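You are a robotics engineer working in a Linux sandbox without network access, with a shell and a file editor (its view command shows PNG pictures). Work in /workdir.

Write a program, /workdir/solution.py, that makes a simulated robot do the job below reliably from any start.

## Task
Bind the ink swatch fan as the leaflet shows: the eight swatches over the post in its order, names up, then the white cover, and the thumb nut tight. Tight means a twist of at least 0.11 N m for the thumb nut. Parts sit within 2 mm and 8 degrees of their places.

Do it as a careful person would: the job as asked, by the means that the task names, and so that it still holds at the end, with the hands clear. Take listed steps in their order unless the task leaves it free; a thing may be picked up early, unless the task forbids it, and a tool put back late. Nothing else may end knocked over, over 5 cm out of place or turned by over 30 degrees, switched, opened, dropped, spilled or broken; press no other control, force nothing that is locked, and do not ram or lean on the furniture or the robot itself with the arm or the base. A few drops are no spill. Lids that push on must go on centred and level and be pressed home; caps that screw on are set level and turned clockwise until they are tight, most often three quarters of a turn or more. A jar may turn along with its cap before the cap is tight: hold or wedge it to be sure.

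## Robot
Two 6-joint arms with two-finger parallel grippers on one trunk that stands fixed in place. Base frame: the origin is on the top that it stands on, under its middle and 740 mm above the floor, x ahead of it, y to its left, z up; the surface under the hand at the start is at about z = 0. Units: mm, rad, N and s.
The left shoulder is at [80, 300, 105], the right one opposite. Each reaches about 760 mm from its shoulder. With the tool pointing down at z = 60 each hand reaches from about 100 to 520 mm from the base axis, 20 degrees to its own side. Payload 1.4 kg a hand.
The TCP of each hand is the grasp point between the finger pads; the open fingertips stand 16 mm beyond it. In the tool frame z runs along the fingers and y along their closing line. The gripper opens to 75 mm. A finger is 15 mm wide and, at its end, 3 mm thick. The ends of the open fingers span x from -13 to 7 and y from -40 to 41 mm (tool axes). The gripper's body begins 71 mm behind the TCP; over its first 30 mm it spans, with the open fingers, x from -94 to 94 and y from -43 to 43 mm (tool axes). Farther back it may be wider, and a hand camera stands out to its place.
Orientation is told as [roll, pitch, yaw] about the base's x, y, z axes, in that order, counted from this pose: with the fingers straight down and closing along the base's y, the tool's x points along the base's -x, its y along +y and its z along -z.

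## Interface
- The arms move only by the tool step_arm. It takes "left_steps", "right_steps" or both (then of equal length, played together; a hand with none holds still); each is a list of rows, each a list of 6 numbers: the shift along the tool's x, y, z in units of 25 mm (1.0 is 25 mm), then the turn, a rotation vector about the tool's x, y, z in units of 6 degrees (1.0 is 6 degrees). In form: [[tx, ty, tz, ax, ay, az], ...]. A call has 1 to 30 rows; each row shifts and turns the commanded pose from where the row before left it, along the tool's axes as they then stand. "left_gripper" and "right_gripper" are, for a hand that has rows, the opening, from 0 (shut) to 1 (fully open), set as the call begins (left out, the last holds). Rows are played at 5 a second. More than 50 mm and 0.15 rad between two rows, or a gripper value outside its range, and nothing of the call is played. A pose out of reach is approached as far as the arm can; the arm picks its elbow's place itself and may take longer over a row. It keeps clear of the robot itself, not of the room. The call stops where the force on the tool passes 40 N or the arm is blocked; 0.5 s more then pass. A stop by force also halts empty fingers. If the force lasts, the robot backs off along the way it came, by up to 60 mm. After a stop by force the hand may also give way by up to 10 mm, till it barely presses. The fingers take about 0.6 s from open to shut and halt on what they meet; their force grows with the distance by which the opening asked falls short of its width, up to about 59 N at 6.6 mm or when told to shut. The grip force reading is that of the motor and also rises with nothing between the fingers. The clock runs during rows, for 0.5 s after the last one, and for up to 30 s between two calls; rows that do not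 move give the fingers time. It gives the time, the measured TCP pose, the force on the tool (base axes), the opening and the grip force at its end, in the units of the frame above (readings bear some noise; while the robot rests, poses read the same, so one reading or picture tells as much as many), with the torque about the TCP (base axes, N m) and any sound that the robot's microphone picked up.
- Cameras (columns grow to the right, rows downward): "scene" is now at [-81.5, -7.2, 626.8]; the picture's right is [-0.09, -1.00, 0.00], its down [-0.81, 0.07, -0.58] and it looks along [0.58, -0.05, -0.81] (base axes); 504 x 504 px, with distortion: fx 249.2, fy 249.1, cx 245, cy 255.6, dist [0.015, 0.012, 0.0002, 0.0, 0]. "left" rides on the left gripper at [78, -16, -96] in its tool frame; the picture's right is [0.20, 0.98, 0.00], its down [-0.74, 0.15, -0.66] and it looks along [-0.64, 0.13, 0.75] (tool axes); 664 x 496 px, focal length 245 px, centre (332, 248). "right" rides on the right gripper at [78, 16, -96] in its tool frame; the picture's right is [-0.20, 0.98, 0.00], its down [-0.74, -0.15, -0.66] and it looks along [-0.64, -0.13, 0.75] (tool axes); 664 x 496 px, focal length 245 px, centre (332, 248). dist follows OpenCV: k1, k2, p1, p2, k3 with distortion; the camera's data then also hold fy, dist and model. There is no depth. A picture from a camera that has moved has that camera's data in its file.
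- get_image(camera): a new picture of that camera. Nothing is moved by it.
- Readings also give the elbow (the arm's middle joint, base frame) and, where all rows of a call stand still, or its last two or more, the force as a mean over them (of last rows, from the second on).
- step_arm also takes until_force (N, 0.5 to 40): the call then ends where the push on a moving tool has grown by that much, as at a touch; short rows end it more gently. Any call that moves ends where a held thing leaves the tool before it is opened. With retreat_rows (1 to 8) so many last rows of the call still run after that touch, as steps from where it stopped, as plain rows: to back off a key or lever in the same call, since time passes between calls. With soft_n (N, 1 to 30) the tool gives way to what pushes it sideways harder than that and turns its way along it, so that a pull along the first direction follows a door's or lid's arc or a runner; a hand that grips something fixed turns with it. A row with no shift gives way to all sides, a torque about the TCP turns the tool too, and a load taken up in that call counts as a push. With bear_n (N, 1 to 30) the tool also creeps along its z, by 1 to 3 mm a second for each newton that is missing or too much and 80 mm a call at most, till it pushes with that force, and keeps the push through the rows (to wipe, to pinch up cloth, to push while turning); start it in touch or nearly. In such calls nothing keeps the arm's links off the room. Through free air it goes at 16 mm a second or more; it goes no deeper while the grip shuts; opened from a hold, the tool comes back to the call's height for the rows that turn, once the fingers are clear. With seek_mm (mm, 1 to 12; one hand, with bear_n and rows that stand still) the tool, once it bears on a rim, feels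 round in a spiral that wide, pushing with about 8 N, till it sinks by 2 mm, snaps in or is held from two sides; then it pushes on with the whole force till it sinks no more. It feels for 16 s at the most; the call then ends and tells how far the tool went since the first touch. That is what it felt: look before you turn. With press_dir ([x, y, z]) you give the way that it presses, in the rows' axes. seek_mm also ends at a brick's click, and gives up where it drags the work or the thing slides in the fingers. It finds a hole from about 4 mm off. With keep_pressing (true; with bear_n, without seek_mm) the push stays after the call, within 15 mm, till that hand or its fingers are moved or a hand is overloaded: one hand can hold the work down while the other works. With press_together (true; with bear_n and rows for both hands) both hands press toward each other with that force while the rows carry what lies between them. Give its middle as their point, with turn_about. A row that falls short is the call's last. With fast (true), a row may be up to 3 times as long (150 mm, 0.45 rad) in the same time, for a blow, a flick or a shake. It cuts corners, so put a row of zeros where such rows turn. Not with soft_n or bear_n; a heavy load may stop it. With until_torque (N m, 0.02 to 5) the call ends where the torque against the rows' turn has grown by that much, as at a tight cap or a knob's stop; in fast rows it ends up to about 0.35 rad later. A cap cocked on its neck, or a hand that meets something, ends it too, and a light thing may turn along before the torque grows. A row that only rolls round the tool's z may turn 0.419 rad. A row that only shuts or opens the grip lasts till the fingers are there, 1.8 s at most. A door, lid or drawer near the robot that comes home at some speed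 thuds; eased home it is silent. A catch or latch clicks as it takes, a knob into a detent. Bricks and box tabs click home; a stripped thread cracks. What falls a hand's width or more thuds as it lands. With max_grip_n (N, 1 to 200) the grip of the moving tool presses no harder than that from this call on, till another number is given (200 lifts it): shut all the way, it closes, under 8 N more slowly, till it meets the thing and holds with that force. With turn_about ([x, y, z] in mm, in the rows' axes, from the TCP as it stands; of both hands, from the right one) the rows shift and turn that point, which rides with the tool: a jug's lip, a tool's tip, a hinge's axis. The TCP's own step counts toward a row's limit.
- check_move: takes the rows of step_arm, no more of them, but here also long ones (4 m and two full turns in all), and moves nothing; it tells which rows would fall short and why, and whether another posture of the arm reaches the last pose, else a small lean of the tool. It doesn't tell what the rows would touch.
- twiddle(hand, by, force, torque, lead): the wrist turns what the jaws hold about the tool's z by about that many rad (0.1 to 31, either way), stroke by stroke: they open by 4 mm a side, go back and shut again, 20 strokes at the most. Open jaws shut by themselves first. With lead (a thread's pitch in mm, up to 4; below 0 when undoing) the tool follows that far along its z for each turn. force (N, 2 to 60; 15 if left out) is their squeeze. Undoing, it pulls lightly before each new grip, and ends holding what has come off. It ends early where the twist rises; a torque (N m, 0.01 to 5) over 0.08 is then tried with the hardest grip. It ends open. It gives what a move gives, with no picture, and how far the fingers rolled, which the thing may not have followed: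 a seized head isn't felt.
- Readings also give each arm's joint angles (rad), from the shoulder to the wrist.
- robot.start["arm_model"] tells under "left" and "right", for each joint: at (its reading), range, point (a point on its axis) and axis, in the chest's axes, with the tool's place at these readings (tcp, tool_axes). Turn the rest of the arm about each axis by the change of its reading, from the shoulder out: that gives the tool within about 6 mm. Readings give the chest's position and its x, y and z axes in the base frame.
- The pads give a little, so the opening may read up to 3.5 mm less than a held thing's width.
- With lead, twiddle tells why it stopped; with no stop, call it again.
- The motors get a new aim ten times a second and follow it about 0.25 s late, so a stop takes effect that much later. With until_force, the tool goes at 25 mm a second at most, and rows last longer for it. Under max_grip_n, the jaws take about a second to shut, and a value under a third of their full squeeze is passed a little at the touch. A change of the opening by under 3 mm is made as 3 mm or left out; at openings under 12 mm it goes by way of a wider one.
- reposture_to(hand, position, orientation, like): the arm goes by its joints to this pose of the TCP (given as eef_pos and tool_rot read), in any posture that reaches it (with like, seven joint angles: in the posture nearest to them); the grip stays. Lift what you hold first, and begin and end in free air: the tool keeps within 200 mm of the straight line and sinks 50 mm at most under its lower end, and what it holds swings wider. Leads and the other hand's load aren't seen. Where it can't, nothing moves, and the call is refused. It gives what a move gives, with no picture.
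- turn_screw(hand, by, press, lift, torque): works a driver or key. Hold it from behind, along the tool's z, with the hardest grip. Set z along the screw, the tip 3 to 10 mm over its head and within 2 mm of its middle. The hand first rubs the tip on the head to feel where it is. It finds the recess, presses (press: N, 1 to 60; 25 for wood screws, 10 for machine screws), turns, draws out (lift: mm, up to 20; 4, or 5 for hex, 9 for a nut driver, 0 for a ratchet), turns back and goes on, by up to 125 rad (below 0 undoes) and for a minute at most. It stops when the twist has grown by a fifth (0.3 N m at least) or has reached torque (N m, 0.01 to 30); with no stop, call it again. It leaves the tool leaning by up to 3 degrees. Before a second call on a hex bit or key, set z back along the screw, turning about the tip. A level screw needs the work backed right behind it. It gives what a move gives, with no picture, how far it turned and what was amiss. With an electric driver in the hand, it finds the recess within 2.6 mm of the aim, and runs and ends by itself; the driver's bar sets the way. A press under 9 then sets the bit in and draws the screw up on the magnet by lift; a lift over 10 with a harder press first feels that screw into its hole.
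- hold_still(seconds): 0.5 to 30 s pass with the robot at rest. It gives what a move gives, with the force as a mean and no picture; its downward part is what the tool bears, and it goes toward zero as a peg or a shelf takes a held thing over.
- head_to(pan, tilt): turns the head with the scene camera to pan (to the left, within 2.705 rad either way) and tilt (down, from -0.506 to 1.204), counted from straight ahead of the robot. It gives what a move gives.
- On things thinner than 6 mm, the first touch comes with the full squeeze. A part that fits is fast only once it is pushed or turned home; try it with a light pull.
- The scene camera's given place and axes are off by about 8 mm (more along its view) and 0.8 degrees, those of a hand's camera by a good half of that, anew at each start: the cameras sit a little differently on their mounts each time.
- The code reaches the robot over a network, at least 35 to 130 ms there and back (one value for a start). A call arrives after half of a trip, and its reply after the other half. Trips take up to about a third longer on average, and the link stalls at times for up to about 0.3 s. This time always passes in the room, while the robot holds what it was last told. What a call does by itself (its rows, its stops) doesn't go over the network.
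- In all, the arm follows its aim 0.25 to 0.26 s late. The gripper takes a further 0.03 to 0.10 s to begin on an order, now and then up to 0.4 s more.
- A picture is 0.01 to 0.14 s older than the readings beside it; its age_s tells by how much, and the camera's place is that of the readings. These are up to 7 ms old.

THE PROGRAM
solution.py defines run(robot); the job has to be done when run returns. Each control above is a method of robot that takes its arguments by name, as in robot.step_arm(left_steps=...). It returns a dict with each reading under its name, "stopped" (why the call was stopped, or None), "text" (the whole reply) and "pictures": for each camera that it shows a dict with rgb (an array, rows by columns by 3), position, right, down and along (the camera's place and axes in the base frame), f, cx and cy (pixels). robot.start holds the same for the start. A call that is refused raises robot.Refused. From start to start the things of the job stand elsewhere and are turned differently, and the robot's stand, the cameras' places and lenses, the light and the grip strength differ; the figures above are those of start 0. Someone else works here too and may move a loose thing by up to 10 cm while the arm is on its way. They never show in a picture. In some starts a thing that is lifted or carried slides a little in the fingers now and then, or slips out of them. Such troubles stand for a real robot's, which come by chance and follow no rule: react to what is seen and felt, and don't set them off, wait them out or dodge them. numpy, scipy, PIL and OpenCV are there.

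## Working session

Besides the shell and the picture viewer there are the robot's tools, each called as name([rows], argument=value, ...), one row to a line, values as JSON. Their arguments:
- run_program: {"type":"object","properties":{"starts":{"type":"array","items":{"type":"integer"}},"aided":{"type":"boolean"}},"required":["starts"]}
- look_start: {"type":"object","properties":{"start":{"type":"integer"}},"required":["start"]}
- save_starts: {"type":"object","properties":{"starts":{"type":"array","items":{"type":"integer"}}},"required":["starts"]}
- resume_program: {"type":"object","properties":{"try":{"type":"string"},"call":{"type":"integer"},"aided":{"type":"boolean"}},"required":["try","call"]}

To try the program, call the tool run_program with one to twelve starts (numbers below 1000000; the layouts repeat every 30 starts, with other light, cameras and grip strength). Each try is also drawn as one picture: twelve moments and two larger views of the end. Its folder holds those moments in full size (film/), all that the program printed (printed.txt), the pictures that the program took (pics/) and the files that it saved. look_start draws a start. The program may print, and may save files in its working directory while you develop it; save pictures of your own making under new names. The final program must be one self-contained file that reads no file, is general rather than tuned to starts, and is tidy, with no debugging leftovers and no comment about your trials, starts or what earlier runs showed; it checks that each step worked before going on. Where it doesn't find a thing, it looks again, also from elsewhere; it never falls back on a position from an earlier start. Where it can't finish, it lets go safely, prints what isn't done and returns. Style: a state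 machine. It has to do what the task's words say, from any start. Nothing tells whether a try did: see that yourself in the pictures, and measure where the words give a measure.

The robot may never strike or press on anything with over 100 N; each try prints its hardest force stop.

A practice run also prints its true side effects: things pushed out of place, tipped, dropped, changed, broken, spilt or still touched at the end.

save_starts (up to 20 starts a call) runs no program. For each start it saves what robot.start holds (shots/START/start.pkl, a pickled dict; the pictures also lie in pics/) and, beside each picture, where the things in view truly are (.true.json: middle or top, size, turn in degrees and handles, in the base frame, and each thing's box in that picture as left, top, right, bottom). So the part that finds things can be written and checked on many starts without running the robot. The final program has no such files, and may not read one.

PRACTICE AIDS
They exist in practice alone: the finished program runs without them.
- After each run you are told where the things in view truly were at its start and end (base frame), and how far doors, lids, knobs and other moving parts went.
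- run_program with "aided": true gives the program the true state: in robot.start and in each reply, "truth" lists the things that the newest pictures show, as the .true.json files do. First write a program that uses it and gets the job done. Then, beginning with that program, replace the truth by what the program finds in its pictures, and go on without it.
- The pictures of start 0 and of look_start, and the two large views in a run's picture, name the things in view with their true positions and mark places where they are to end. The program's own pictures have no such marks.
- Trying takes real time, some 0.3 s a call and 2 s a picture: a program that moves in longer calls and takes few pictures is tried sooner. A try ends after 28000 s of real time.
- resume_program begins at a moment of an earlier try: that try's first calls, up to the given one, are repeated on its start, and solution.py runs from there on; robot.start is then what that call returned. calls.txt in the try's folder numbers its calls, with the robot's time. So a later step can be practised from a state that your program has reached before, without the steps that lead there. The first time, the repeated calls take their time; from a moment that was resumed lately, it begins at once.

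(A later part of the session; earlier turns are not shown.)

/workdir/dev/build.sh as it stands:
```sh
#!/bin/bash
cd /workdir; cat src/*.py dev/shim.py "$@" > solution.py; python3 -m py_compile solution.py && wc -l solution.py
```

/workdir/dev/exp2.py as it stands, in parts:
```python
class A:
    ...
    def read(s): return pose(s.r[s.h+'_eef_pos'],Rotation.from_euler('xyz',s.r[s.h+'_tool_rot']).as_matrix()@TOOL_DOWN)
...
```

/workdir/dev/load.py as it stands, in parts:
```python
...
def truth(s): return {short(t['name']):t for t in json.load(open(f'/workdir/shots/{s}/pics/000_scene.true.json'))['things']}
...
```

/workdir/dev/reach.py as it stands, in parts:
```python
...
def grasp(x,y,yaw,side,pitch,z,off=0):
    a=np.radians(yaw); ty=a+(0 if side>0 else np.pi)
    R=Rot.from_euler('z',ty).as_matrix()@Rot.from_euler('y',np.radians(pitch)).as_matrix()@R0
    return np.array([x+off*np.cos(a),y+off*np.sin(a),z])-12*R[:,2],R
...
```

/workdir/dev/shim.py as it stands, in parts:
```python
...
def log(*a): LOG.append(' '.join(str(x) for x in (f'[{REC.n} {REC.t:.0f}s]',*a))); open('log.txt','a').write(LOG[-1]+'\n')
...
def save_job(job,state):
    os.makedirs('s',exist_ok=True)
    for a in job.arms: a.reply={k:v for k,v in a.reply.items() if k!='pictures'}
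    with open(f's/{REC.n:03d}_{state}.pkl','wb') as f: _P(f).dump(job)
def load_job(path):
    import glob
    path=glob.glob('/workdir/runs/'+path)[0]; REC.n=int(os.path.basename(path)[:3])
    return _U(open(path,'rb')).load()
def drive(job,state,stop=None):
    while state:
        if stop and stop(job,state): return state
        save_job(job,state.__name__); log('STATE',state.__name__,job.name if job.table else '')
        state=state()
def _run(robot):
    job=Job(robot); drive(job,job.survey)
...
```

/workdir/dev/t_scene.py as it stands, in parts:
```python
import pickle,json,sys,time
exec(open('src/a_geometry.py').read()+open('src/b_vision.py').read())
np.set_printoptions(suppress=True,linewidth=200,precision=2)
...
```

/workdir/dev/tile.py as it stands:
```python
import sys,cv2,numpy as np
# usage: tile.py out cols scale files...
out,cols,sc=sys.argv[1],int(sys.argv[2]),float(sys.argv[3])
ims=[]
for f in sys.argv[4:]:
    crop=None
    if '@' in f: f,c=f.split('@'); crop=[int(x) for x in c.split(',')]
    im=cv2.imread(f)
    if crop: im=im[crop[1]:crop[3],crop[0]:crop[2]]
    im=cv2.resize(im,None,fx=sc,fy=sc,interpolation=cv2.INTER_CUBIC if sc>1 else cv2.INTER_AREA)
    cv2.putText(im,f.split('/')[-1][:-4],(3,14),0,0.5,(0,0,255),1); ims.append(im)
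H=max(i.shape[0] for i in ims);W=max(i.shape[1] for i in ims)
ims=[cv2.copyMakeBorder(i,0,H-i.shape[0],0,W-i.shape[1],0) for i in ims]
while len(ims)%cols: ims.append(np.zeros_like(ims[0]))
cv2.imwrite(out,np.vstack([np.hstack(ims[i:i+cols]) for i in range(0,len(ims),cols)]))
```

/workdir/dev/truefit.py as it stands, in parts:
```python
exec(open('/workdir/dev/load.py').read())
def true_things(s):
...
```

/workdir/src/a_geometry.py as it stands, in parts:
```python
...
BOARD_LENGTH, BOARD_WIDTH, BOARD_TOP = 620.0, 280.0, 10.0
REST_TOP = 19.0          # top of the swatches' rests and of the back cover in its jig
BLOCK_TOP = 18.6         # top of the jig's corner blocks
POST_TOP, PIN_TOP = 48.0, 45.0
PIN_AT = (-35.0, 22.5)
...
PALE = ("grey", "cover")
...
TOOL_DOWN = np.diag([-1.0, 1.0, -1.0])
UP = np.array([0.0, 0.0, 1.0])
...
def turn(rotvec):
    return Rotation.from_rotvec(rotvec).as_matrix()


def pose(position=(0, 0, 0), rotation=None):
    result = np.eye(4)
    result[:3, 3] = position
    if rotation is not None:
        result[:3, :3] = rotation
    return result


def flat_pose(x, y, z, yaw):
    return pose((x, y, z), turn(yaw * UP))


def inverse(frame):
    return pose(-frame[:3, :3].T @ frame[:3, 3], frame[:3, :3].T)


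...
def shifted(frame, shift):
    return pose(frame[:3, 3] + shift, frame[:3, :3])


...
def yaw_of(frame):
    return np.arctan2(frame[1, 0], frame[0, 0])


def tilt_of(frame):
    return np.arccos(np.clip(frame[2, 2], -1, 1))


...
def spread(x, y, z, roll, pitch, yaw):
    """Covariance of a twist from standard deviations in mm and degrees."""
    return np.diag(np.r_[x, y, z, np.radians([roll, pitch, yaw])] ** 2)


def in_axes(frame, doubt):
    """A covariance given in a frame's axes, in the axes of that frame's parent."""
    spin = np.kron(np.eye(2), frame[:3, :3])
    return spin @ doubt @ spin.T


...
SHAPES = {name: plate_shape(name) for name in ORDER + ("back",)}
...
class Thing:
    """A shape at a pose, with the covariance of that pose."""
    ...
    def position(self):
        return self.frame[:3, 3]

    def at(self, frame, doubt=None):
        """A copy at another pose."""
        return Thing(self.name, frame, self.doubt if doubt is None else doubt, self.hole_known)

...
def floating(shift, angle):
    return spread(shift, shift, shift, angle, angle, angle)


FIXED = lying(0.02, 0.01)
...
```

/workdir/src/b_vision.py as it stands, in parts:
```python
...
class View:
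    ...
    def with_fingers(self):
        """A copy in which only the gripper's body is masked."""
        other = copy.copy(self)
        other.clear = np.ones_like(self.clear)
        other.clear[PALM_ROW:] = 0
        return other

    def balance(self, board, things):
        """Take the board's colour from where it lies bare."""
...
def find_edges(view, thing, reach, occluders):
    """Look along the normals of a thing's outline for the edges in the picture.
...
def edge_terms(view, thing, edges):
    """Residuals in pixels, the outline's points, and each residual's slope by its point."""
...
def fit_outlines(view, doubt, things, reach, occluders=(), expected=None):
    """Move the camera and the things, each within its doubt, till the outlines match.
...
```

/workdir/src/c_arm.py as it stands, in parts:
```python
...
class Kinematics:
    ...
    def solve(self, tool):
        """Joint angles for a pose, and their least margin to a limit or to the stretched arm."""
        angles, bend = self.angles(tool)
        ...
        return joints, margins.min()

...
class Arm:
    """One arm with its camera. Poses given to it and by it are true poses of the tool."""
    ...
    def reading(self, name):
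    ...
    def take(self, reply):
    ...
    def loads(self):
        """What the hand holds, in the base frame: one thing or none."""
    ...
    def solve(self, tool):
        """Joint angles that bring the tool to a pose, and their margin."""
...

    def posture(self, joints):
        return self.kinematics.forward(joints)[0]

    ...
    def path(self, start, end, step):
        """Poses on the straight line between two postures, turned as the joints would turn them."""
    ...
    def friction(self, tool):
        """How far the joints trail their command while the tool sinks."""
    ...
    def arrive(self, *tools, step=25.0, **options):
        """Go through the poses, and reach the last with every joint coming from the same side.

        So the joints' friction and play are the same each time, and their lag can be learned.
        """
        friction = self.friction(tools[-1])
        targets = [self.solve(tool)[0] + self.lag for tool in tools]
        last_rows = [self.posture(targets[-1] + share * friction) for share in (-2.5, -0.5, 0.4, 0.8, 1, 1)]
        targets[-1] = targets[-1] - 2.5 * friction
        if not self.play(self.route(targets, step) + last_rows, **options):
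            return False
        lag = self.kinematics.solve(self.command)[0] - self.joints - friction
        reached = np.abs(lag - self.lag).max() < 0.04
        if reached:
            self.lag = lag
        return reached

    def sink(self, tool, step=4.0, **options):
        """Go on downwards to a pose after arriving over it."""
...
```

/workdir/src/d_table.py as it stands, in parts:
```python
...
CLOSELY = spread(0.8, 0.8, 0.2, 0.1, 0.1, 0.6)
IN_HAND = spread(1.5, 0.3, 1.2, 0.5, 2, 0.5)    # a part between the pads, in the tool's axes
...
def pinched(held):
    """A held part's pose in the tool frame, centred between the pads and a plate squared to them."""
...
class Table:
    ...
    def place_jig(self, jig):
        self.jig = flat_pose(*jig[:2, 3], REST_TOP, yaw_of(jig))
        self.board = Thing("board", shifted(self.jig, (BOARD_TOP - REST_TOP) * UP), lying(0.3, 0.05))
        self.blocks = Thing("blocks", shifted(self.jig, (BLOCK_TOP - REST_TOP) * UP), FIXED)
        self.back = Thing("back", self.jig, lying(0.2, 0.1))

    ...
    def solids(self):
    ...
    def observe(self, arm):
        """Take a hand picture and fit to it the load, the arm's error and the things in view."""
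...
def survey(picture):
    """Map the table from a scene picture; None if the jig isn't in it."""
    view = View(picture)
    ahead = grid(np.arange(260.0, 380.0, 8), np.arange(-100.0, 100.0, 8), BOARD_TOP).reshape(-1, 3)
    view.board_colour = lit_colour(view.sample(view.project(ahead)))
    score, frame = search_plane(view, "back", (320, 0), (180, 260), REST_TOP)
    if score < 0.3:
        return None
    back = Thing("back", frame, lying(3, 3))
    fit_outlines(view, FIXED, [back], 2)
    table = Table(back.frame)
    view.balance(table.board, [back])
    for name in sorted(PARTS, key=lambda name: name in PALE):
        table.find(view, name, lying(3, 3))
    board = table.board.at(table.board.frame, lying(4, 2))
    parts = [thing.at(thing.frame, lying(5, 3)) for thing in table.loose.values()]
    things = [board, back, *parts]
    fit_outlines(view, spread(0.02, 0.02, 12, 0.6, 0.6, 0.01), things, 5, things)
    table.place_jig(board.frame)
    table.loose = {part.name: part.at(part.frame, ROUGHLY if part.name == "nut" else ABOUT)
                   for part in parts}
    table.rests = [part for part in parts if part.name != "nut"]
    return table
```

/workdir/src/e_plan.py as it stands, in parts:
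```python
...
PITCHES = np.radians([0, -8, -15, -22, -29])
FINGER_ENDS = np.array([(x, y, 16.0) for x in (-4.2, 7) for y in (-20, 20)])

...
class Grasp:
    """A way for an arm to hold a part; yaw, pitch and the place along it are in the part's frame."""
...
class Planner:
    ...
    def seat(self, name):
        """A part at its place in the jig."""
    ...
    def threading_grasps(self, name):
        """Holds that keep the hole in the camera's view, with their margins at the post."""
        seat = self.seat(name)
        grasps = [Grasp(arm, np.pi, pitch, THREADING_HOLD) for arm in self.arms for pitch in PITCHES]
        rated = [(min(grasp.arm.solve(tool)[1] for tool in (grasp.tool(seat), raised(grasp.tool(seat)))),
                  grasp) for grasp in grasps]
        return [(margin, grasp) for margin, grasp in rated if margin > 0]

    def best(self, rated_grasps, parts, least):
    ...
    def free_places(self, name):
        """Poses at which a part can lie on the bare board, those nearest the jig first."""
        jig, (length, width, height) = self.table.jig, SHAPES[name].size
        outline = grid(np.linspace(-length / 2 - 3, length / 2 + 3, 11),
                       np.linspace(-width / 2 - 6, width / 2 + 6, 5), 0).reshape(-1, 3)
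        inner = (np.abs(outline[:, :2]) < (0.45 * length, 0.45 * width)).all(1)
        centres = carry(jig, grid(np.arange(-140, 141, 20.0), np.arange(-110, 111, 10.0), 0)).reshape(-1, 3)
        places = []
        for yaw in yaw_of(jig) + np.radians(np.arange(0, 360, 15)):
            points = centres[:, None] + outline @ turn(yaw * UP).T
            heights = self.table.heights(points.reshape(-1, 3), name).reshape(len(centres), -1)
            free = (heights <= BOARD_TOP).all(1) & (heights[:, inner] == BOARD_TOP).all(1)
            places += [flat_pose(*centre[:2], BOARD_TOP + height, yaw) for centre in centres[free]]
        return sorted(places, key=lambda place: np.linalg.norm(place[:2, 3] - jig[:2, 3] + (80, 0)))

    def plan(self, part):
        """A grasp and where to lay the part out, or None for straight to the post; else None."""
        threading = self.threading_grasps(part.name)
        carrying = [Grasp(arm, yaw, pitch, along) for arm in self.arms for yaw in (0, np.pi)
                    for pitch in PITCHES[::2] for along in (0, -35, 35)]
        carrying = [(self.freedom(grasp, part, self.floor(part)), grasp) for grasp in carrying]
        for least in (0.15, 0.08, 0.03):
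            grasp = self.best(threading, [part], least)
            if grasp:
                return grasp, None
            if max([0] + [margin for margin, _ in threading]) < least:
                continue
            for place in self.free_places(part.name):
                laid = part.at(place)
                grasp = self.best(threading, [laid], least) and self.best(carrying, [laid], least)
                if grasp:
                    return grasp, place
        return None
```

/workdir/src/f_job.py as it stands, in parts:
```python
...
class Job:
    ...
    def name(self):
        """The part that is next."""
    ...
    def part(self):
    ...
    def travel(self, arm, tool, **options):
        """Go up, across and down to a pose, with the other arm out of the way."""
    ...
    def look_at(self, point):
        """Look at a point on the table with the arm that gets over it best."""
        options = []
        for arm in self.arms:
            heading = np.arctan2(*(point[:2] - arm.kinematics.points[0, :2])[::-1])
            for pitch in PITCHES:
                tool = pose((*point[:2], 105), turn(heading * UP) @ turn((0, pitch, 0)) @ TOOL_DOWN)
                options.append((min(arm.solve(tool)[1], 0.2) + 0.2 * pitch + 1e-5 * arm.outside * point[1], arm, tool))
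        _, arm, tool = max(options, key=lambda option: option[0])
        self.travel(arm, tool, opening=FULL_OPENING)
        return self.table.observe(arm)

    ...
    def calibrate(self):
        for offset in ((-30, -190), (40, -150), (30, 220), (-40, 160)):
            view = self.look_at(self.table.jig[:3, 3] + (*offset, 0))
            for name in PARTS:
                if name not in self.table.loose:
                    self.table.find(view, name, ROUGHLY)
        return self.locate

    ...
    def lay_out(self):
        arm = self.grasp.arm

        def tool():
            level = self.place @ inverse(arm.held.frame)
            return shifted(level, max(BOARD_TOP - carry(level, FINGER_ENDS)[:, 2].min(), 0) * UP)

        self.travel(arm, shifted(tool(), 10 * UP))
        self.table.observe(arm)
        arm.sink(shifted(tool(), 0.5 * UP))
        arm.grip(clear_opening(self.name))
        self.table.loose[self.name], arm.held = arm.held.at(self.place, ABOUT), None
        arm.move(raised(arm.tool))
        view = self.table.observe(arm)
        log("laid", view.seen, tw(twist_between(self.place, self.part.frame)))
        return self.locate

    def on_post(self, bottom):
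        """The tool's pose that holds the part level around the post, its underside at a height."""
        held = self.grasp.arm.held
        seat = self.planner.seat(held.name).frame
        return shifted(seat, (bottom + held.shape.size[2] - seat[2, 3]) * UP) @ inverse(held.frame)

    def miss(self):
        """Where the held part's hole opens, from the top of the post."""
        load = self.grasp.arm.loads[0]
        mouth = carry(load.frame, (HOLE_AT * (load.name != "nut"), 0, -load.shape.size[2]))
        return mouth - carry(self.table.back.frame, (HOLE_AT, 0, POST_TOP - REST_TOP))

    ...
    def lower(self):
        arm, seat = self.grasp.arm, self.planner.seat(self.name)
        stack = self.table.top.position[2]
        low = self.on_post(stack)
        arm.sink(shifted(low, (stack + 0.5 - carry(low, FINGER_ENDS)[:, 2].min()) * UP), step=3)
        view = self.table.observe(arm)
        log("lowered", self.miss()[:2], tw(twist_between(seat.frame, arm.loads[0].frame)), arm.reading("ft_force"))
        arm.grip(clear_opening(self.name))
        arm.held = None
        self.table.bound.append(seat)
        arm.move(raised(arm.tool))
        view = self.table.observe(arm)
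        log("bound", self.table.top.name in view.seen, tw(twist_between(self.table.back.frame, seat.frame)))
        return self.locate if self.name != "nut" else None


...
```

```bash
cd /workdir; cat >> dev/load.py <<'E'
import os
class _U(pickle.Unpickler):
    def persistent_load(s,k): return None if k=='REC' else SHAPES[k[2:]] if k.startswith('S:') else globals()[k]
def rundir(r): return glob.glob(f'/workdir/runs/{r}*')[0]
def states(r,pat='*'): return sorted(glob.glob(rundir(r)+f'/s/*_{pat}.pkl'))
def load_state(p): return _U(open(p,'rb')).load()
_cache={}
def run_pictures(r):
    if r not in _cache:
        s,calls,fix=pickle.load(open(rundir(r)+'/log.pkl','rb'))
        files=[f for f in sorted(glob.glob(rundir(r)+'/pics/*.png'),key=lambda f:int(os.path.basename(f).split('_')[0])) if not os.path.basename(f).startswith('000')]
        idx=[i+1 for i,c in enumerate(calls) if c[0]=='get_image']
        files=files[len(files)-len(idx):]
        _cache[r]=calls,dict(zip(idx,files))
    return _cache[r]
class Replay:
    def __init__(s,r,n): s.r,s.n=r,n
    def get_image(s,camera):
        calls,files=run_pictures(s.r); p=dict(calls[s.n-1][2]['pictures'][camera]); p['rgb']=cv2.imread(files[s.n])[...,::-1].copy()
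        return {'pictures':{camera:p}}
E
cat > dev/t_bias.py <<'E'
exec(open('/workdir/dev/load.py').read())
for p in states('009','lower'):
    n=int(os.path.basename(p)[:3]); job=load_state(p); arm=job.grasp.arm; arm.robot=Replay('009',n)
    out=[]
    for gamma in (1,2.2):
        view=arm.view(); view.balance(job.table.board,job.table.solids()+arm.loads); close=view.with_fingers()
        if gamma!=1:
            close.rgb=255*(close.rgb/255)**gamma*2; close.board_colour=255*(close.board_colour/255)**gamma*2
        load=arm.held.at(arm.tool@pinched(arm.held),in_axes(arm.tool,IN_HAND))
        fit_outlines(close,FIXED,[load],2)
        e=find_edges(close,load,1.5,()); r,_,_=edge_terms(close,load,e); idx=e[0][e[3]]; P=load.shape.points[idx]; N=load.shape.normals[idx]; rim=load.shape.rim[idx]
        g=lambda m: np.median(r[m]) if m.any() else np.nan
        out.append(((inverse(arm.tool)@load.frame@[45,0,0,1])[:3].round(1), np.array([g(rim&(N[:,0]>.9)),g(rim&(N[:,0]<-.9)),g(~rim)]+[g(rim&(N[:,1]*s>.9)&(P[:,0]>a)&(P[:,0]<b)) for s in(1,-1) for a,b in((30,60),(-10,30),(-60,-10))]).round(1)))
    print(job.name[:4],*out[0],'|',*out[1])
E
python3 dev/t_bias.py
```

```text
red [ 4.7  0.5 11.8] [-0.  -0.1 -0.9  0.   0.1 -0.  -0.1  0.   0.1] | [ 4.9  0.2 10.9] [-0.1 -0.  -0.7 -0.3  0.3  0.1 -0.  -0.2  0.1]
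oran [ 4.3  0.2 15.5] [-0.1 -0.  -0.1  0.2 -0.1  0.2  0.2 -0.2  0.2] | [ 4.2  0.2 15.6] [-0.1 -0.1 -0.2  0.   0.2  0.1  0.3 -0.1  0.1]
yell [ 5.9  0.  14.8] [-0.1  0.  -0.2  0.   0.   0.   0.3 -0.1  0. ] | [ 5.7  0.1 15.1] [-0.1  0.   0.  -0.   0.1  0.   0.4 -0.   0. ]
gree [ 5.3  0.2 14.2] [-0.  -0.  -0.5  0.3 -0.4  0.4  0.1 -0.   0. ] | [ 5.5  0.2 14. ] [ 0.1  0.  -0.6  0.2 -0.4  0.2  0.1 -0.  -0. ]
blue [ 4.5  0.2 16.5] [-0.2 -0.1 -0.9  0.   0.1  0.2  0.1 -0.1  0.1] | [ 4.6  0.2 16. ] [ 0.  -0.  -0.1 -0.   0.1  0.2  0.1 -0.1  0. ]
purp [ 4.4  0.3 16.1] [-0.  -0.  -0.9 -0.1  0.1  0.1  0.1 -0.1  0.1] | [ 4.3  0.1 15.7] [-0.  -0.1 -0.8 -0.1  0.3  0.1 -0.  -0.1  0.1]
brow [ 2.2 -0.1  8. ] [-0.3 -0.   0.3 -0.2  0.1  0.8  0.  -0.  -0.1] | [ 2.7 -0.2  7.1] [-0.   0.4 -0.1 -0.2 -0.3 -0.4  0.3 -0.1 -0.3]
grey [ 5.   0.1 14.9] [-0.   0.  -0.4  0.1  0.1 -0.1  0.3 -0.1  0. ] | [ 4.9  0.1 15.1] [-0.   0.  -1.1  0.1  0.1 -0.1  0.4 -0.1 -0. ]
cove [ 4.4  0.  11.1] [-0.  -0.   0.   0.1  0.1 -0.1  0.3 -0.1 -0.1] | [ 4.1  0.  11.5] [-0.   0.   0.1  0.3  0.  -0.   0.4 -0.   0. ]
```

```bash
cd /workdir; cat > dev/t_geo.py <<'E'
exec(open('/workdir/dev/load.py').read())
r=sys.argv[1]; S=int(sys.argv[2]); T=truth(S); calls,files=run_pictures(r); res={}; done=set()
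for p in states(r):
    n=int(os.path.basename(p)[:3])
    if n not in files or n in done or n<5: continue
    done.add(n); job=load_state(p); side=calls[n-1][1]['camera']; arm=job.arms[side=='right']; arm.robot=Replay(r,n); tb=job.table
    view=arm.view(); view.balance(tb.board,tb.solids()+arm.loads)
    jx,jy=T['back']['middle'][:2]
    J=flat_pose(jx,jy,0,np.pi/2); D=J@inverse(flat_pose(*tb.jig[:2,3],0,yaw_of(tb.jig)))
    view.carrier=D@view.carrier
    zf=spread(.05,.05,2,.02,.02,.02)
    things=[Thing('board',shifted(J,10*UP),FIXED),Thing('blocks',shifted(J,18.6*UP),zf)]
    top=tb.top.at(D@tb.top.frame, spread(.3,.3,2,.02,.02,.2) if tb.bound else zf); things.append(top)
    for t in tb.loose.values():
        t=t.at(D@t.frame,zf)
        if t.name!='nut' and t.position[2]>18:
            t.frame=flat_pose(*T[t.name]['middle'][:2],t.position[2],np.round(yaw_of(t.frame)/np.pi)*np.pi); things.append(t)
    occ=[t.at(D@t.frame) for t in tb.solids()+arm.loads]
    z0=[t.position[2] for t in things]
    rem,m=fit_outlines(view,floating(3,1),things,3,occ)
    if np.sqrt(rem[2,2])>0.3: continue
    for t,z in zip(things[1:],z0[1:]):
        if m[t.name][0]>40: res.setdefault('blocks' if t.name=='blocks' else ('back' if t.name=='back' else 'stack') if t is top else 'rest_'+('pale' if t.name in PALE else 'dark'),[]).append(t.position[2]-z)
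for k,v in res.items(): print(k,len(v),np.median(v).round(2),np.std(v).round(2))
E
python3 - <<'E'
import json
print(json.load(open('/workdir/shots/2/pics/000_scene.true.json'))['things'][10])
E
python3 dev/t_geo.py 009 2
```

```text
{'name': 'fan back cover', 'centre': [320.0, 10.0, 32.0], 'size': [120.0, 38.0, 32.0], 'yaw': -90.0, 'tilt': 0, 'foot_top_z': [16.0, 48.0], 'box': [230, 241, 274, 256]}Traceback (most recent call last):
  File "/workdir/dev/t_geo.py", line 8, in <module>
    jx,jy=T['back']['middle'][:2]
          ~~~~~~~~~^^^^^^^^^^
KeyError: 'middle'
```

```bash
cd /workdir; sed -i "s/'middle'/'centre'/g" dev/t_geo.py; python3 dev/t_geo.py 009 2; python3 - <<'E'
import json
for t in json.load(open('/workdir/shots/2/pics/000_scene.true.json'))['things'][7:12]: print({k:v for k,v in t.items() if k!='box'})
E
```

```text
rest_dark 16 0.31 0.33
rest_pale 7 0.91 0.45
blocks 21 1.04 0.51
back 1 0.73 0.0
stack 13 1.26 0.5
{'name': 'grey swatch', 'centre': [252.0, 205.0, 20.0], 'size': [120.0, 38.0, 2.0], 'yaw': -180.0, 'tilt': 0, 'foot_top_z': [19.0, 21.0]}
{'name': 'fan front cover', 'centre': [388.0, 205.0, 21.0], 'size': [120.0, 38.0, 3.0], 'yaw': 0.0, 'tilt': 0, 'foot_top_z': [19.0, 22.0]}
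{'name': 'thumb nut', 'centre': [413.0, -233.0, 17.0], 'size': [24.0, 24.0, 13.0], 'yaw': 114.0, 'tilt': 0, 'foot_top_z': [10.0, 23.0]}
{'name': 'fan back cover', 'centre': [320.0, 10.0, 32.0], 'size': [120.0, 38.0, 32.0], 'yaw': -90.0, 'tilt': 0, 'foot_top_z': [16.0, 48.0]}
{'name': 'beige project board', 'centre': [320.0, 10.0, 23.0], 'size': [620.0, 280.0, 45.0], 'yaw': -90.0, 'tilt': 0, 'foot_top_z': [0.0, 45.0]}
```

```bash
cd /workdir; cat > dev/t_lag.py <<'E'
exec(open('/workdir/dev/load.py').read())
# replays commands from the logged rows to get the commanded pose, prints the joint lag at the end of calls
r=sys.argv[1]; a,b=int(sys.argv[2]),int(sys.argv[3])
s,calls,fix=pickle.load(open(rundir(r)+'/log.pkl','rb'))
class R: start=s
arm=Arm(R,'left'); cmd=arm.read_pose
for i,(n,k,rep) in enumerate(calls,1):
    if n!='step_arm' or 'left_steps' not in k: continue
    for row in k['left_steps']: cmd=cmd@pose(np.array(row[:3])*25,turn(np.radians(np.array(row[3:])*6)))
    arm.take(rep)
    if a<=i<=b: print(i,len(k['left_steps']),((arm.kinematics.solve(cmd)[0]-arm.joints)*1e3).round(1),(arm.friction(arm.tool)*1e3).round(0),(cmd[:3,3]-arm.read_pose[:3,3]).round(1))
E
python3 dev/t_lag.py 009 20 32;python3 dev/t_lag.py 009 218 250; python3 dev/t_lag.py 009 283 306
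```

```text
20 3 [-0.9 -9.  -5.3 -1.1 -2.2 -3. ] [ 6. 12. 12. -9.  7. 10.] [ 1.7 -1.5  2.9]
22 24 [ 3.3 10.   5.4 -0.9  3.4  7. ] [ 6. 12. 12. -9.  7. 10.] [-1.8  0.8 -4.5]
24 7 [ 5.3  8.4 -1.3  0.9  3.7  1.3] [ 6. 12. 12. -9.  7. 10.] [-1.1 -0.8 -2.4]
26 8 [5.2 8.  3.6 1.9 5.3 7.7] [ 6. 12. 12. -9.  7. 10.] [-2.1  0.6 -3.3]
28 7 [ 2.1 11.6  8.  -5.4  1.1  1.6] [ 6. 12. 12. -9.  7. 10.] [-1.3  0.6 -5.8]
30 15 [ 1.1  8.8 13.2 -7.3 -2.3 -5. ] [ 6. 12. 12. -9.  7. 10.] [-2.   1.3 -6.2]
32 8 [  1.7  14.6  12.8 -12.7  -2.9  -4.7] [ 6. 12. 12. -9.  7. 10.] [-1.8  0.6 -8.2]
218 29 [  0.4  12.9  12.5 -12.3   1.2   0.7] [ 6. 12. 12. -9.  7. 10.] [-1.   0.9 -7.4]
220 7 [-3.3 14.9 10.8 -9.1 -1.  -1. ] [ 6. 12. 12. -9.  7. 10.] [-0.7  1.9 -7.7]
222 13 [ -7.   25.1  22.4 -26.5  -6.2  -5.1] [ 6. 12. 12. -9.  7. 10.] [ -0.5   2.4 -13.5]
224 8 [  0.2  16.4  10.3 -11.    1.8   2.8] [ 6. 12. 12. -9.  7. 10.] [-1.   1.  -8.1]
226 8 [ -0.2  14.3   7.7 -11.1   2.    1.5] [ 6. 12. 12. -9.  7. 10.] [-0.1  0.6 -6.6]
228 8 [-3.2 19.7  4.1 -6.2 -0.2  1.1] [ 6. 12. 12. -9.  7. 10.] [ 0.1  1.3 -7.6]
230 13 [ -7.5  28.4  19.5 -28.9  -7.8  -6.5] [ 6. 12. 12. -9.  7. 10.] [  0.6   1.5 -13.7]
232 8 [-2.3 15.6  6.9 -9.1 -1.1 -0.4] [ 6. 12. 12. -9.  7. 10.] [-0.1  0.9 -6.8]
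234 11 [ -2.   20.5  24.6 -27.5  -2.3  -7.8] [ 6. 12. 12. -9.  7. 10.] [ -1.2   1.7 -12.7]
236 8 [ -3.6  11.8  17.  -15.6  -0.6  -4.7] [ 6. 12. 12. -9.  7. 10.] [-0.6  2.1 -8.2]
238 14 [ -7.8  21.8  26.4 -24.3  -3.1 -11.9] [ 6. 12. 12. -9.  7. 10.] [ -0.8   4.  -13.7]
240 8 [ -7.4   9.6  15.1 -11.4  -3.3  -6.8] [ 6. 12. 12. -9.  7. 10.] [-0.2  3.  -7. ]
242 11 [ -9.8  19.7  26.1 -26.9  -7.4 -10.7] [ 6. 12. 12. -9.  7. 10.] [ -0.3   3.4 -12.7]
244 8 [ -4.6   8.3  19.9 -15.2   0.6   1. ] [ 6. 12. 12. -9.  7. 10.] [-1.1  3.1 -7.9]
246 8 [ -5.   10.7  18.9 -15.8  -3.   -1.8] [ 6. 12. 12. -9.  7. 10.] [-1.   2.5 -8.3]
248 13 [ -7.5  13.3  19.9 -19.5 -11.6  -6. ] [ 6. 12. 12. -9.  7. 10.] [-1.1  2.  -8.9]
250 2 [ -6.4  17.2  19.1 -19.8 -12.1  -7. ] [ 6. 12. 12. -9.  7. 10.] [ -1.4   1.7 -10. ]
283 30 [-13.5 -15.7   6.9 -11.4 -11.9 -17.4] [ 6. 12. 12. -9.  7. 10.] [3.5 1.2 3.3]
284 5 [ -3.9   6.2  17.6 -18.5  -0.1  -3.6] [ 6. 12. 12. -9.  7. 10.] [ 0.8  1.4 -6.5]
286 7 [ -5.   15.5  13.7 -12.8   1.    2.9] [ 6. 12. 12. -9.  7. 10.] [ 0.4  2.4 -8.7]
288 14 [ -6.5  19.8  34.2 -33.8  -3.5  -2.7] [ 6. 12. 12. -9.  7. 10.] [ -0.3   3.1 -15.4]
290 8 [ -4.8   8.9  13.7 -15.7   0.   -2.9] [ 6. 12. 12. -9.  7. 10.] [ 1.1  1.5 -6.5]
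292 8 [ -4.7  10.7  17.7 -15.1  -2.5   1.9] [ 6. 12. 12. -9.  7. 10.] [-0.3  2.2 -8.1]
294 7 [ -5.   11.1  18.8 -17.4  -1.3   2.3] [ 6. 12. 12. -9.  7. 10.] [ 0.   2.2 -8.5]
296 13 [ -7.4  14.7  30.3 -32.5  -7.6  -1.6] [ 6. 12. 12. -9.  7. 10.] [ -0.    2.2 -12.8]
298 8 [ -4.4   5.3  19.2 -22.1  -1.    0.6] [ 6. 12. 12. -9.  7. 10.] [ 0.8  1.2 -6.7]
300 8 [ -5.9   8.7  21.4 -19.1  -0.7  -1.2] [ 6. 12. 12. -9.  7. 10.] [ 0.4  2.7 -8.3]
302 7 [ -6.1   9.6  19.5 -18.5  -2.6  -4. ] [ 6. 12. 12. -9.  7. 10.] [ 0.5  2.3 -8.2]
304 12 [ -7.6   8.3  23.9 -24.8  -3.6  -6.6] [ 6. 12. 12. -9.  7. 10.] [ 0.9  2.5 -8.9]
306 4 [ -9.    7.6  28.7 -30.3  -7.   -9.2] [ 6. 12. 12. -9.  7. 10.] [ 0.8  2.7 -9.9]
```

```bash
cd /workdir; python3 - <<'E'
import re
def sub(f,a,b,c=1):
    s=open(f).read(); assert a in s,(f,a); open(f,'w').write(s.replace(a,b) if c==0 else s.replace(a,b,c))
sub('src/a_geometry.py','''REST_TOP = 19.0          # top of the swatches' rests and of the back cover in its jig
BLOCK_TOP = 18.6         # top of the jig's corner blocks
''','''REST_TOP = 19.2          # of the bars on which the swatches wait
BLOCK_TOP = 19.2         # of the jig's corner blocks
BACK_TOP = 19.5          # of the back cover in its jig
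''')
sub('src/d_table.py','flat_pose(*jig[:2, 3], REST_TOP, yaw_of(jig))','flat_pose(*jig[:2, 3], BACK_TOP, yaw_of(jig))')
sub('src/d_table.py','(BOARD_TOP - REST_TOP)','(BOARD_TOP - BACK_TOP)')
sub('src/d_table.py','(BLOCK_TOP - REST_TOP)','(BLOCK_TOP - BACK_TOP)')
sub('src/d_table.py','(180, 260), REST_TOP)','(180, 260), BACK_TOP)')
sub('src/f_job.py','POST_TOP - REST_TOP','POST_TOP - BACK_TOP')
sub('src/c_arm.py','''        reached = np.abs(lag - self.lag).max() < 0.04
        if reached:
            self.lag = lag
        return reached
''','''        reached = np.abs(lag - self.lag).max() < 0.04
        if reached:
            self.lag = self.lag + (lag - self.lag) * (0.9 if len(tools) > 1 else 0.45)
        return reached
''')
sub('src/c_arm.py','''    def posture(self, joints):''','''    def pointing(self, position, pitch=0.0, roll=0.0):
        """The tool's pose at a position, pointing down and outwards from this arm's base."""
        heading = np.arctan2(*(position[:2] - self.kinematics.points[0, :2])[::-1])
        return pose(position, turn(heading * UP) @ turn((0, pitch, 0)) @ turn(roll * UP) @ TOOL_DOWN)

    def posture(self, joints):''')
sub('src/f_job.py','''            heading = np.arctan2(*(point[:2] - arm.kinematics.points[0, :2])[::-1])
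            for pitch in PITCHES:
                tool = pose((*point[:2], 105), turn(heading * UP) @ turn((0, pitch, 0)) @ TOOL_DOWN)
''','''            for pitch in PITCHES:
                tool = arm.pointing(np.r_[point[:2], 105], pitch)
''')
sub('src/e_plan.py','''        seat = self.seat(name)
        grasps =''','''        seat = self.seat(name)
        if name == "nut":
            margins = {arm: min(arm.solve(arm.pointing(seat.position + lift * UP, 0, roll))[1]
                                for roll in (-0.8, 0, 0.8) for lift in (0, 35)) for arm in self.arms}
            return [(margins[arm], Grasp(arm, yaw, 0, 0)) for arm in self.arms for yaw in ALL_ROUND]
        grasps =''')
sub('src/e_plan.py','''FINGER_ENDS =''','''ALL_ROUND = np.radians(np.arange(0, 360, 15))
FINGER_ENDS =''')
sub('src/e_plan.py','yaw_of(jig) + np.radians(np.arange(0, 360, 15))','yaw_of(jig) + ALL_ROUND')
E
cat > dev/x1.py <<'E'
def experiment(robot):
    self=load_job('009*/s/310_locate.pkl')
E
ls runs/009_start2/s | tail -4; sed -i 's/^def _run(robot):/def _run(robot):/; s/        state=state()$/        state=state()\n    save_job(job,"end")/' dev/shim.py; grep -n -A7 'def drive' dev/shim.py
```

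```text
310_pick.pkl
310_plan.pkl
318_thread.pkl
326_lower.pkl
52:def drive(job,state,stop=None):
53-    while state:
54-        if stop and stop(job,state): return state
55-        save_job(job,state.__name__); log('STATE',state.__name__,job.name if job.table else '')
56-        state=state()
57-    save_job(job,"end")
58-def _run(robot):
59-    job=Job(robot); drive(job,job.survey)
```

```bash
cd /workdir; python3 - <<'E'
def sub(f,a,b,c=1):
    s=open(f).read(); assert a in s,(f,a); open(f,'w').write(s.replace(a,b) if c==0 else s.replace(a,b,c))
sub('src/f_job.py','return self.locate if self.name != "nut" else None','return self.locate')
sub('src/f_job.py','''        held = self.grasp.arm.held
        seat = self.planner.seat(held.name).frame
        return shifted(seat, (bottom + held.shape.size[2] - seat[2, 3]) * UP) @ inverse(held.frame)
''','''        arm = self.grasp.arm
        seat = self.planner.seat(self.name).frame
        seat = shifted(seat, (bottom + arm.held.shape.size[2] - seat[2, 3]) * UP)
        if self.name == "nut":
            seat = flat_pose(*seat[:3, 3], yaw_of(arm.pointing(seat[:3, 3], 0, roll) @ arm.held.frame))
        return seat @ inverse(arm.held.frame)
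''')
sub('src/f_job.py','def on_post(self, bottom):','def on_post(self, bottom, roll=0.0):')
sub('src/e_plan.py','''        carrying = [Grasp(arm, yaw, pitch, along) for arm in self.arms for yaw in (0, np.pi)
                    for pitch in PITCHES[::2] for along in (0, -35, 35)]
''','''        yaws, alongs = (ALL_ROUND, [0]) if part.name == "nut" else ((0, np.pi), (0, -35, 35))
        carrying = [Grasp(arm, yaw, pitch, along) for arm in self.arms for yaw in yaws
                    for pitch in PITCHES[::2] for along in alongs]
''')
E
cat > dev/x1.py <<'E'
def experiment(robot):
    self=load_job('009*/s/326_lower.pkl'); tb=self.table
    tb.place_jig(tb.jig)
    for t in tb.bound: t.frame=shifted(t.frame,0.5*UP)
    drive(self,self.lower,lambda j,s:s.__name__ in('thread','lay_out'))
    save_job(self,'thread')
    arm=self.grasp.arm
    def show(t):
        self.table.observe(arm); log('>>',t,self.miss(),'tilt',np.degrees(arm.loads[0].frame[:2,2]).round(1),'hold',arm.held.frame[:3,3],np.degrees(arm.held.frame[:2,2]).round(1),arm.reading('ft_force'),arm.reading('torque'),arm.opening)
    self.travel(arm, self.on_post(POST_TOP + 8)); show('over')
    for k in range(6):
        for _ in range(3):
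            arm.arrive(self.on_post(POST_TOP + 4))
            if np.linalg.norm(self.miss()[:2])<0.8: break
        show('hover')
        arm.sink(self.on_post(POST_TOP - 6), step=1); show('peck')
        save_job(self,'pecked')
E
dev/build.sh dev/x1.py
```

```text
1398 solution.py
```

resume_program(try="009_start2", call=326)

```text
start 2: the program ran to its end; ended at 596 s after 58 calls; force stops 0; side effects: sf nut is still touched; picture: runs/010_start2/film.png
truly, at the start (base frame, mm): red swatch middle [252.0, 135.0, 20.0], turned 0.0 degrees; orange swatch middle [388.0, 135.0, 20.0], turned -180.0 degrees; yellow swatch middle [388.0, -185.0, 20.0], turned 0.0 degrees; green swatch middle [252.0, 275.0, 20.0], turned 0.0 degrees; blue swatch middle [252.0, -115.0, 20.0], turned -180.0 degrees; purple swatch middle [388.0, 275.0, 20.0], turned -180.0 degrees; brown swatch middle [388.0, -115.0, 20.0], turned 0.0 degrees; grey swatch middle [252.0, 205.0, 20.0], turned -180.0 degrees; fan front cover middle [388.0, 205.0, 21.0], turned 0.0 degrees; thumb nut middle [413.0, -233.0, 17.0], turned 114.0 degrees; fan back cover middle [320.0, 10.0, 32.0], turned -90.0 degrees; beige project board middle [320.0, 10.0, 23.0], turned -90.0 degrees; leaflet middle [580.0, 10.0, 133.0], turned -90.0 degrees; green t-shirt middle [521.0, 698.0, 34.0], its own corners (two of the hem, then the upper outer ends) [[489.0, 687.0, 13.0], [515.0, 680.0, 5.0], [579.0, 612.0, 5.0], [494.0, 798.0, 6.0]], the middle of its top edge [565.0, 715.0, 6.0], 21% lying open; shirt basket middle [520.0, 700.0, 43.0], turned -90.0 degrees
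truly, at the end (base frame, mm): red swatch middle [320.0, 10.0, 21.0], turned -90.0 degrees; orange swatch middle [319.0, 9.0, 23.0], turned -89.0 degrees; yellow swatch middle [320.0, 9.0, 25.0], turned -89.0 degrees; green swatch middle [320.0, 9.0, 27.0], turned -89.0 degrees; blue swatch middle [319.0, 9.0, 29.0], turned -90.0 degrees; purple swatch middle [319.0, 9.0, 30.0], turned -90.0 degrees; brown swatch middle [320.0, 10.0, 32.0], turned -91.0 degrees; grey swatch middle [320.0, 9.0, 34.0], turned -91.0 degrees; fan front cover middle [319.0, 10.0, 37.0], turned -90.0 degrees; thumb nut middle [324.0, 40.0, 55.0], turned 97.0 degrees; fan back cover middle [320.0, 10.0, 32.0], turned -90.0 degrees; beige project board middle [320.0, 10.0, 23.0], turned -90.0 degrees; leaflet middle [580.0, 10.0, 133.0], turned -90.0 degrees; folded red t-shirt middle [95.0, 705.0, 31.0], turned -89.0 degrees; folded red t-shirt middle [105.0, 709.0, 10.0], turned -91.0 degrees; green t-shirt middle [521.0, 698.0, 34.0], its own corners (two of the hem, then the upper outer ends) [[489.0, 687.0, 13.0], [515.0, 680.0, 5.0], [579.0, 612.0, 5.0], [494.0, 798.0, 6.0]], the middle of its top edge [565.0, 715.0, 6.0], 21% lying open
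[384 596s] >> peck [  5.25 -14.02  -0.89] tilt [ 0.5 -0.2] hold [ 1.18 -0.23  7.05] [-5.1 -0. ] [3.0, 3.9, 1.5] [-0.01, 0.04, 0.04] 22.8
real 148 cpu 4
```

```bash
cd /workdir; cut -c1-220 runs/010_start2/log.txt | tr -s ' ' | tail -52 | head -34; python3 dev/tile.py view/t.png 2 0.75 $(ls runs/010_start2/o/*.jpg | sed -n '4p;6p;8p;10p')
```

```text
[326 0s] STATE lower cover
[328 510s] see l [ 0.3 -0.4 -0. 0. -0.1 0. ] n1 [110 117] boa66/66 blo44/51 gre0/0 ((89, 110), 0.41) 
[328 510s] lowered [-0.66 1.01] [-0.9 1. 4.8 -0.5 -0.2 -0.3] [0.1, 0.3, 1.3]
[331 512s] see l [-0.1 -0.4 -0.5 0.1 -0. 0. ] n1 [215 239] boa63/63 blo47/66 cov105/110 
[331 512s] bound True [-0.4 0.1 19. 0. 0. -0. ]
[331 512s] STATE locate nut
[334 521s] see r [ 2.5 -7.9 3.9 0.3 0.7 -0.1] n2 [105 137] boa54/75 nut51/62 
[334 521s] STATE plan nut
[334 521s] plan nut right 0.0 0 (array([238.07, 8.78, 23. ]), np.float64(90.14402173234022))
[334 521s] STATE pick nut
[336 526s] see r [-0.6 -0.6 0.7 0.5 -0.2 -0.1] n2 [ 95 147] boa25/51 blo31/34 nut39/62 
[338 528s] see r [ 0.3 0.1 0. -0. -0. 0. ] n2 [ 53 101] boa17/39 nut36/62 
[338 528s] pick miss [-0.6 -1.6 0.1 -0.1 -0. -0.1]
[340 530s] see r [ 0.3 -0.2 0.1 -0. 0. -0.1] n2 [ 49 100] boa15/38 nut34/62 
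[340 530s] pick miss [ 2.1 0.5 1.8 0.2 -0.7 0. ]
[342 533s] see r [ 0.4 -0.1 0.1 0. -0. -0. ] n2 [ 52 101] boa15/39 nut37/62 
[342 533s] pick miss [-0. 1.3 0.1 -0.1 0. 0.3]
[343 534s] sunk [ 2.2 -0.1 2.4 0.2 -0.3 -0.3] [0.3, 1.1, 2.0]
[344 537s] grip 22.8 21.7 [ 2.6 -0. 2.3 -0.1 -0.5 -0.2]
[346 538s] see r [-0.5 0.3 0.1 -0.1 -0. 0.1] n2 [66 96] boa25/49 blo41/47 ((27, 62), 0.2) 
[346 538s] in hand 22.8 ((27, 62), 0.2) [0. 0. 0. 0. 0. 0.]
[348 542s] see r [ 0.1 1.3 -0.7 -0.4 -0.3 0.2] n1 [218 231] boa104/104 blo33/36 cov81/91 ((35, 62), 0.16) 
[348 542s] >> over [ 5.4 -12.48 16.5 ] tilt [-0.6 -0.6] hold [-0. 0. 7.5] [ 0. -0.] [-5.8, -7.9, -2.5] [0.02, 0.03, 0.04] 22.8
[352 548s] see r [ 0.2 -0.3 -0.8 -0.1 0.1 -0.1] n1 [191 206] boa91/91 blo32/36 cov68/79 ((15, 62), 0.31) 
[352 548s] >> hover [ 5.39 -14. 4.7 ] tilt [ 0.6 -0.3] hold [-0. 0. 7.5] [ 0. -0.] [0.4, 0.6, -0.6] [0.02, 0.0, 0.06] 22.8
[354 551s] see r [-0.3 -0.3 -0.1 -0. 0. -0. ] n1 [180 200] boa87/87 blo36/37 cov57/76 ((22, 62), 0.32) 
[354 551s] >> peck [ 4.52 -13.27 -2.38] tilt [ 0.5 -0.3] hold [-0. 0. 7.5] [ 0. -0.] [4.3, 5.0, 1.2] [0.04, 0.08, 0.04] 22.8
[358 557s] see r [ 0. -0.1 -0.1 -0. -0. -0. ] n1 [192 208] boa93/93 blo33/36 cov66/79 ((42, 62), 0.17) 
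[358 557s] >> hover [ 5.95 -13.96 5.38] tilt [2.3 2.4] hold [ 0.25 -0.22 8.26] [-3.3 -0. ] [3.1, 4.1, 1.1] [-0.02, 0.02, 0.02] 22.8
[360 560s] see r [-0.1 -0.5 -0.1 -0.1 -0. 0.1] n1 [181 206] boa93/93 blo35/37 cov53/76 ((41, 62), 0.18) 
[360 560s] >> peck [ 5.62 -14.33 -3.1 ] tilt [0.8 0.8] hold [ 0.42 -0.27 8.09] [-4.3 0. ] [3.1, 4.4, 1.0] [-0.01, 0.02, 0.03] 22.8
[364 566s] see r [-0.2 -0.2 -0.1 -0.1 0.1 0.1] n1 [192 220] boa104/104 blo33/37 cov55/79 ((38, 62), 0.18) 
[364 566s] >> hover [ 5.38 -14.7 5.6 ] tilt [0.9 0.4] hold [ 0.7 -0.4 7.65] [-4.9 0. ] [4.6, 5.0, 1.6] [0.0, 0.03, 0.02] 22.8
[366 569s] see r [-0.3 0.2 -0.3 -0. 0. -0.1] n1 [189 213] boa99/99 blo35/37 cov55/77 ((44, 62), 0.18) 
```

View /workdir/view/t.png

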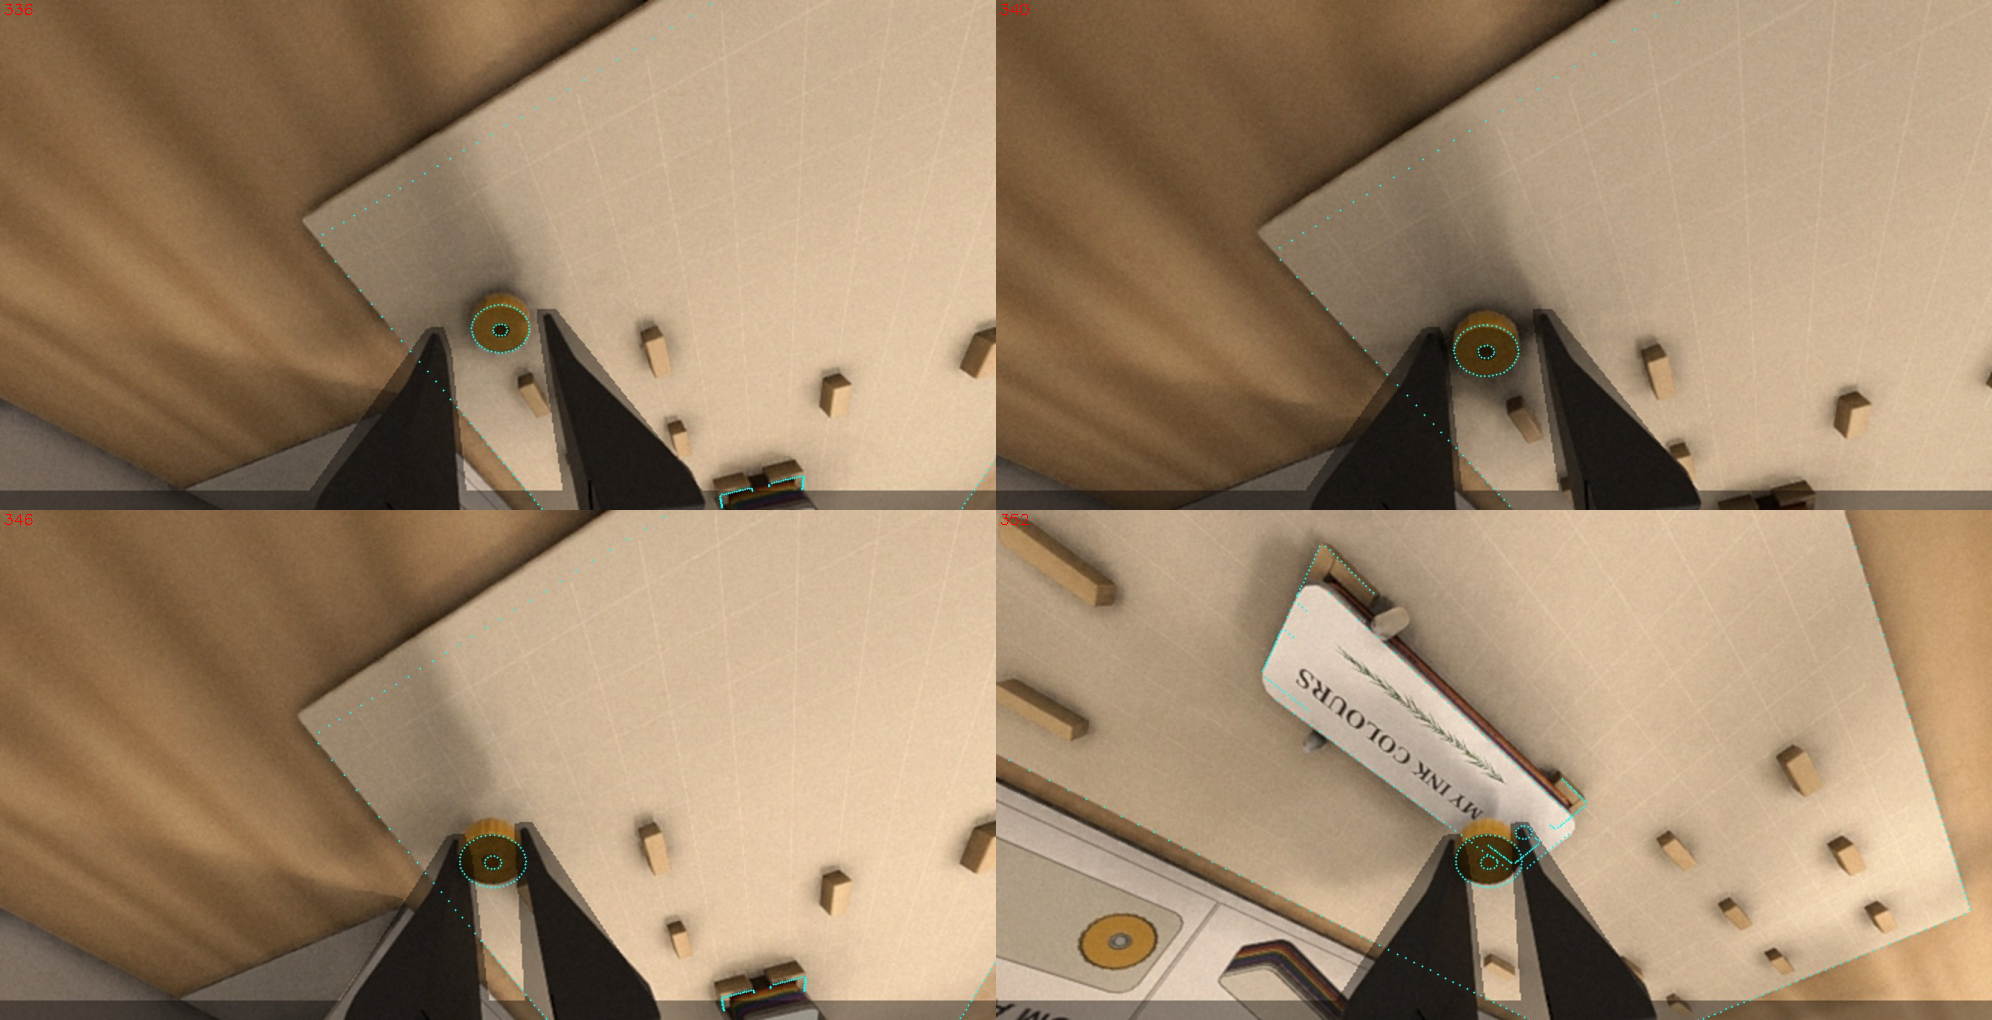

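```bash
cd /workdir; python3 - <<'E'
exec(open('/workdir/dev/load.py').read())
for p in states('009','locate')+states('010'):
    j=load_state(p); n=j.table.loose.get('nut')
    if n: print(os.path.basename(p),n.position,np.degrees(tilt_of(n.frame)).round(1),n.doubt is CLOSELY, j.table.jig[:2,3], np.degrees(yaw_of(j.table.jig)).round(2))
E
python3 dev/tile.py view/t.png 1 1 runs/010_start2/o/334.jpg
```

```text
011_locate.pkl [ 417.31 -237.54   15.75] 1.5 False [318.07   8.98] 90.14
036_locate.pkl [ 417.31 -237.54   15.75] 1.5 False [318.07   8.98] 90.14
051_locate.pkl [ 416.18 -242.82   18.15] 1.4 False [318.07   8.98] 90.14
074_locate.pkl [ 416.18 -242.82   18.15] 1.4 False [318.07   8.98] 90.14
089_locate.pkl [ 416.18 -242.82   18.15] 1.4 False [318.07   8.98] 90.14
109_locate.pkl [ 416.18 -242.82   18.15] 1.4 False [318.07   8.98] 90.14
130_locate.pkl [ 416.18 -242.82   18.15] 1.4 False [318.07   8.98] 90.14
147_locate.pkl [ 416.18 -242.82   18.15] 1.4 False [318.07   8.98] 90.14
167_locate.pkl [ 416.18 -242.82   18.15] 1.4 False [318.07   8.98] 90.14
186_locate.pkl [ 416.9  -242.54   18.08] 1.4 False [318.07   8.98] 90.14
209_locate.pkl [ 416.9  -242.54   18.08] 1.4 False [318.07   8.98] 90.14
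254_locate.pkl [ 414.46 -243.82   18.79] 1.4 False [318.07   8.98] 90.14
273_locate.pkl [ 417.15 -242.38   18.47] 1.4 False [318.07   8.98] 90.14
310_locate.pkl [ 417.15 -242.38   18.47] 1.4 False [318.07   8.98] 90.14
326_lower.pkl [ 417.15 -242.38   18.47] 1.4 False [318.07   8.98] 90.14
331_locate.pkl [ 417.15 -242.38   18.47] 1.4 False [318.07   8.98] 90.14
334_pick.pkl [ 415.06 -243.32   18.16] 1.4 False [318.07   8.98] 90.14
334_plan.pkl [ 415.06 -243.32   18.16] 1.4 False [318.07   8.98] 90.14
```

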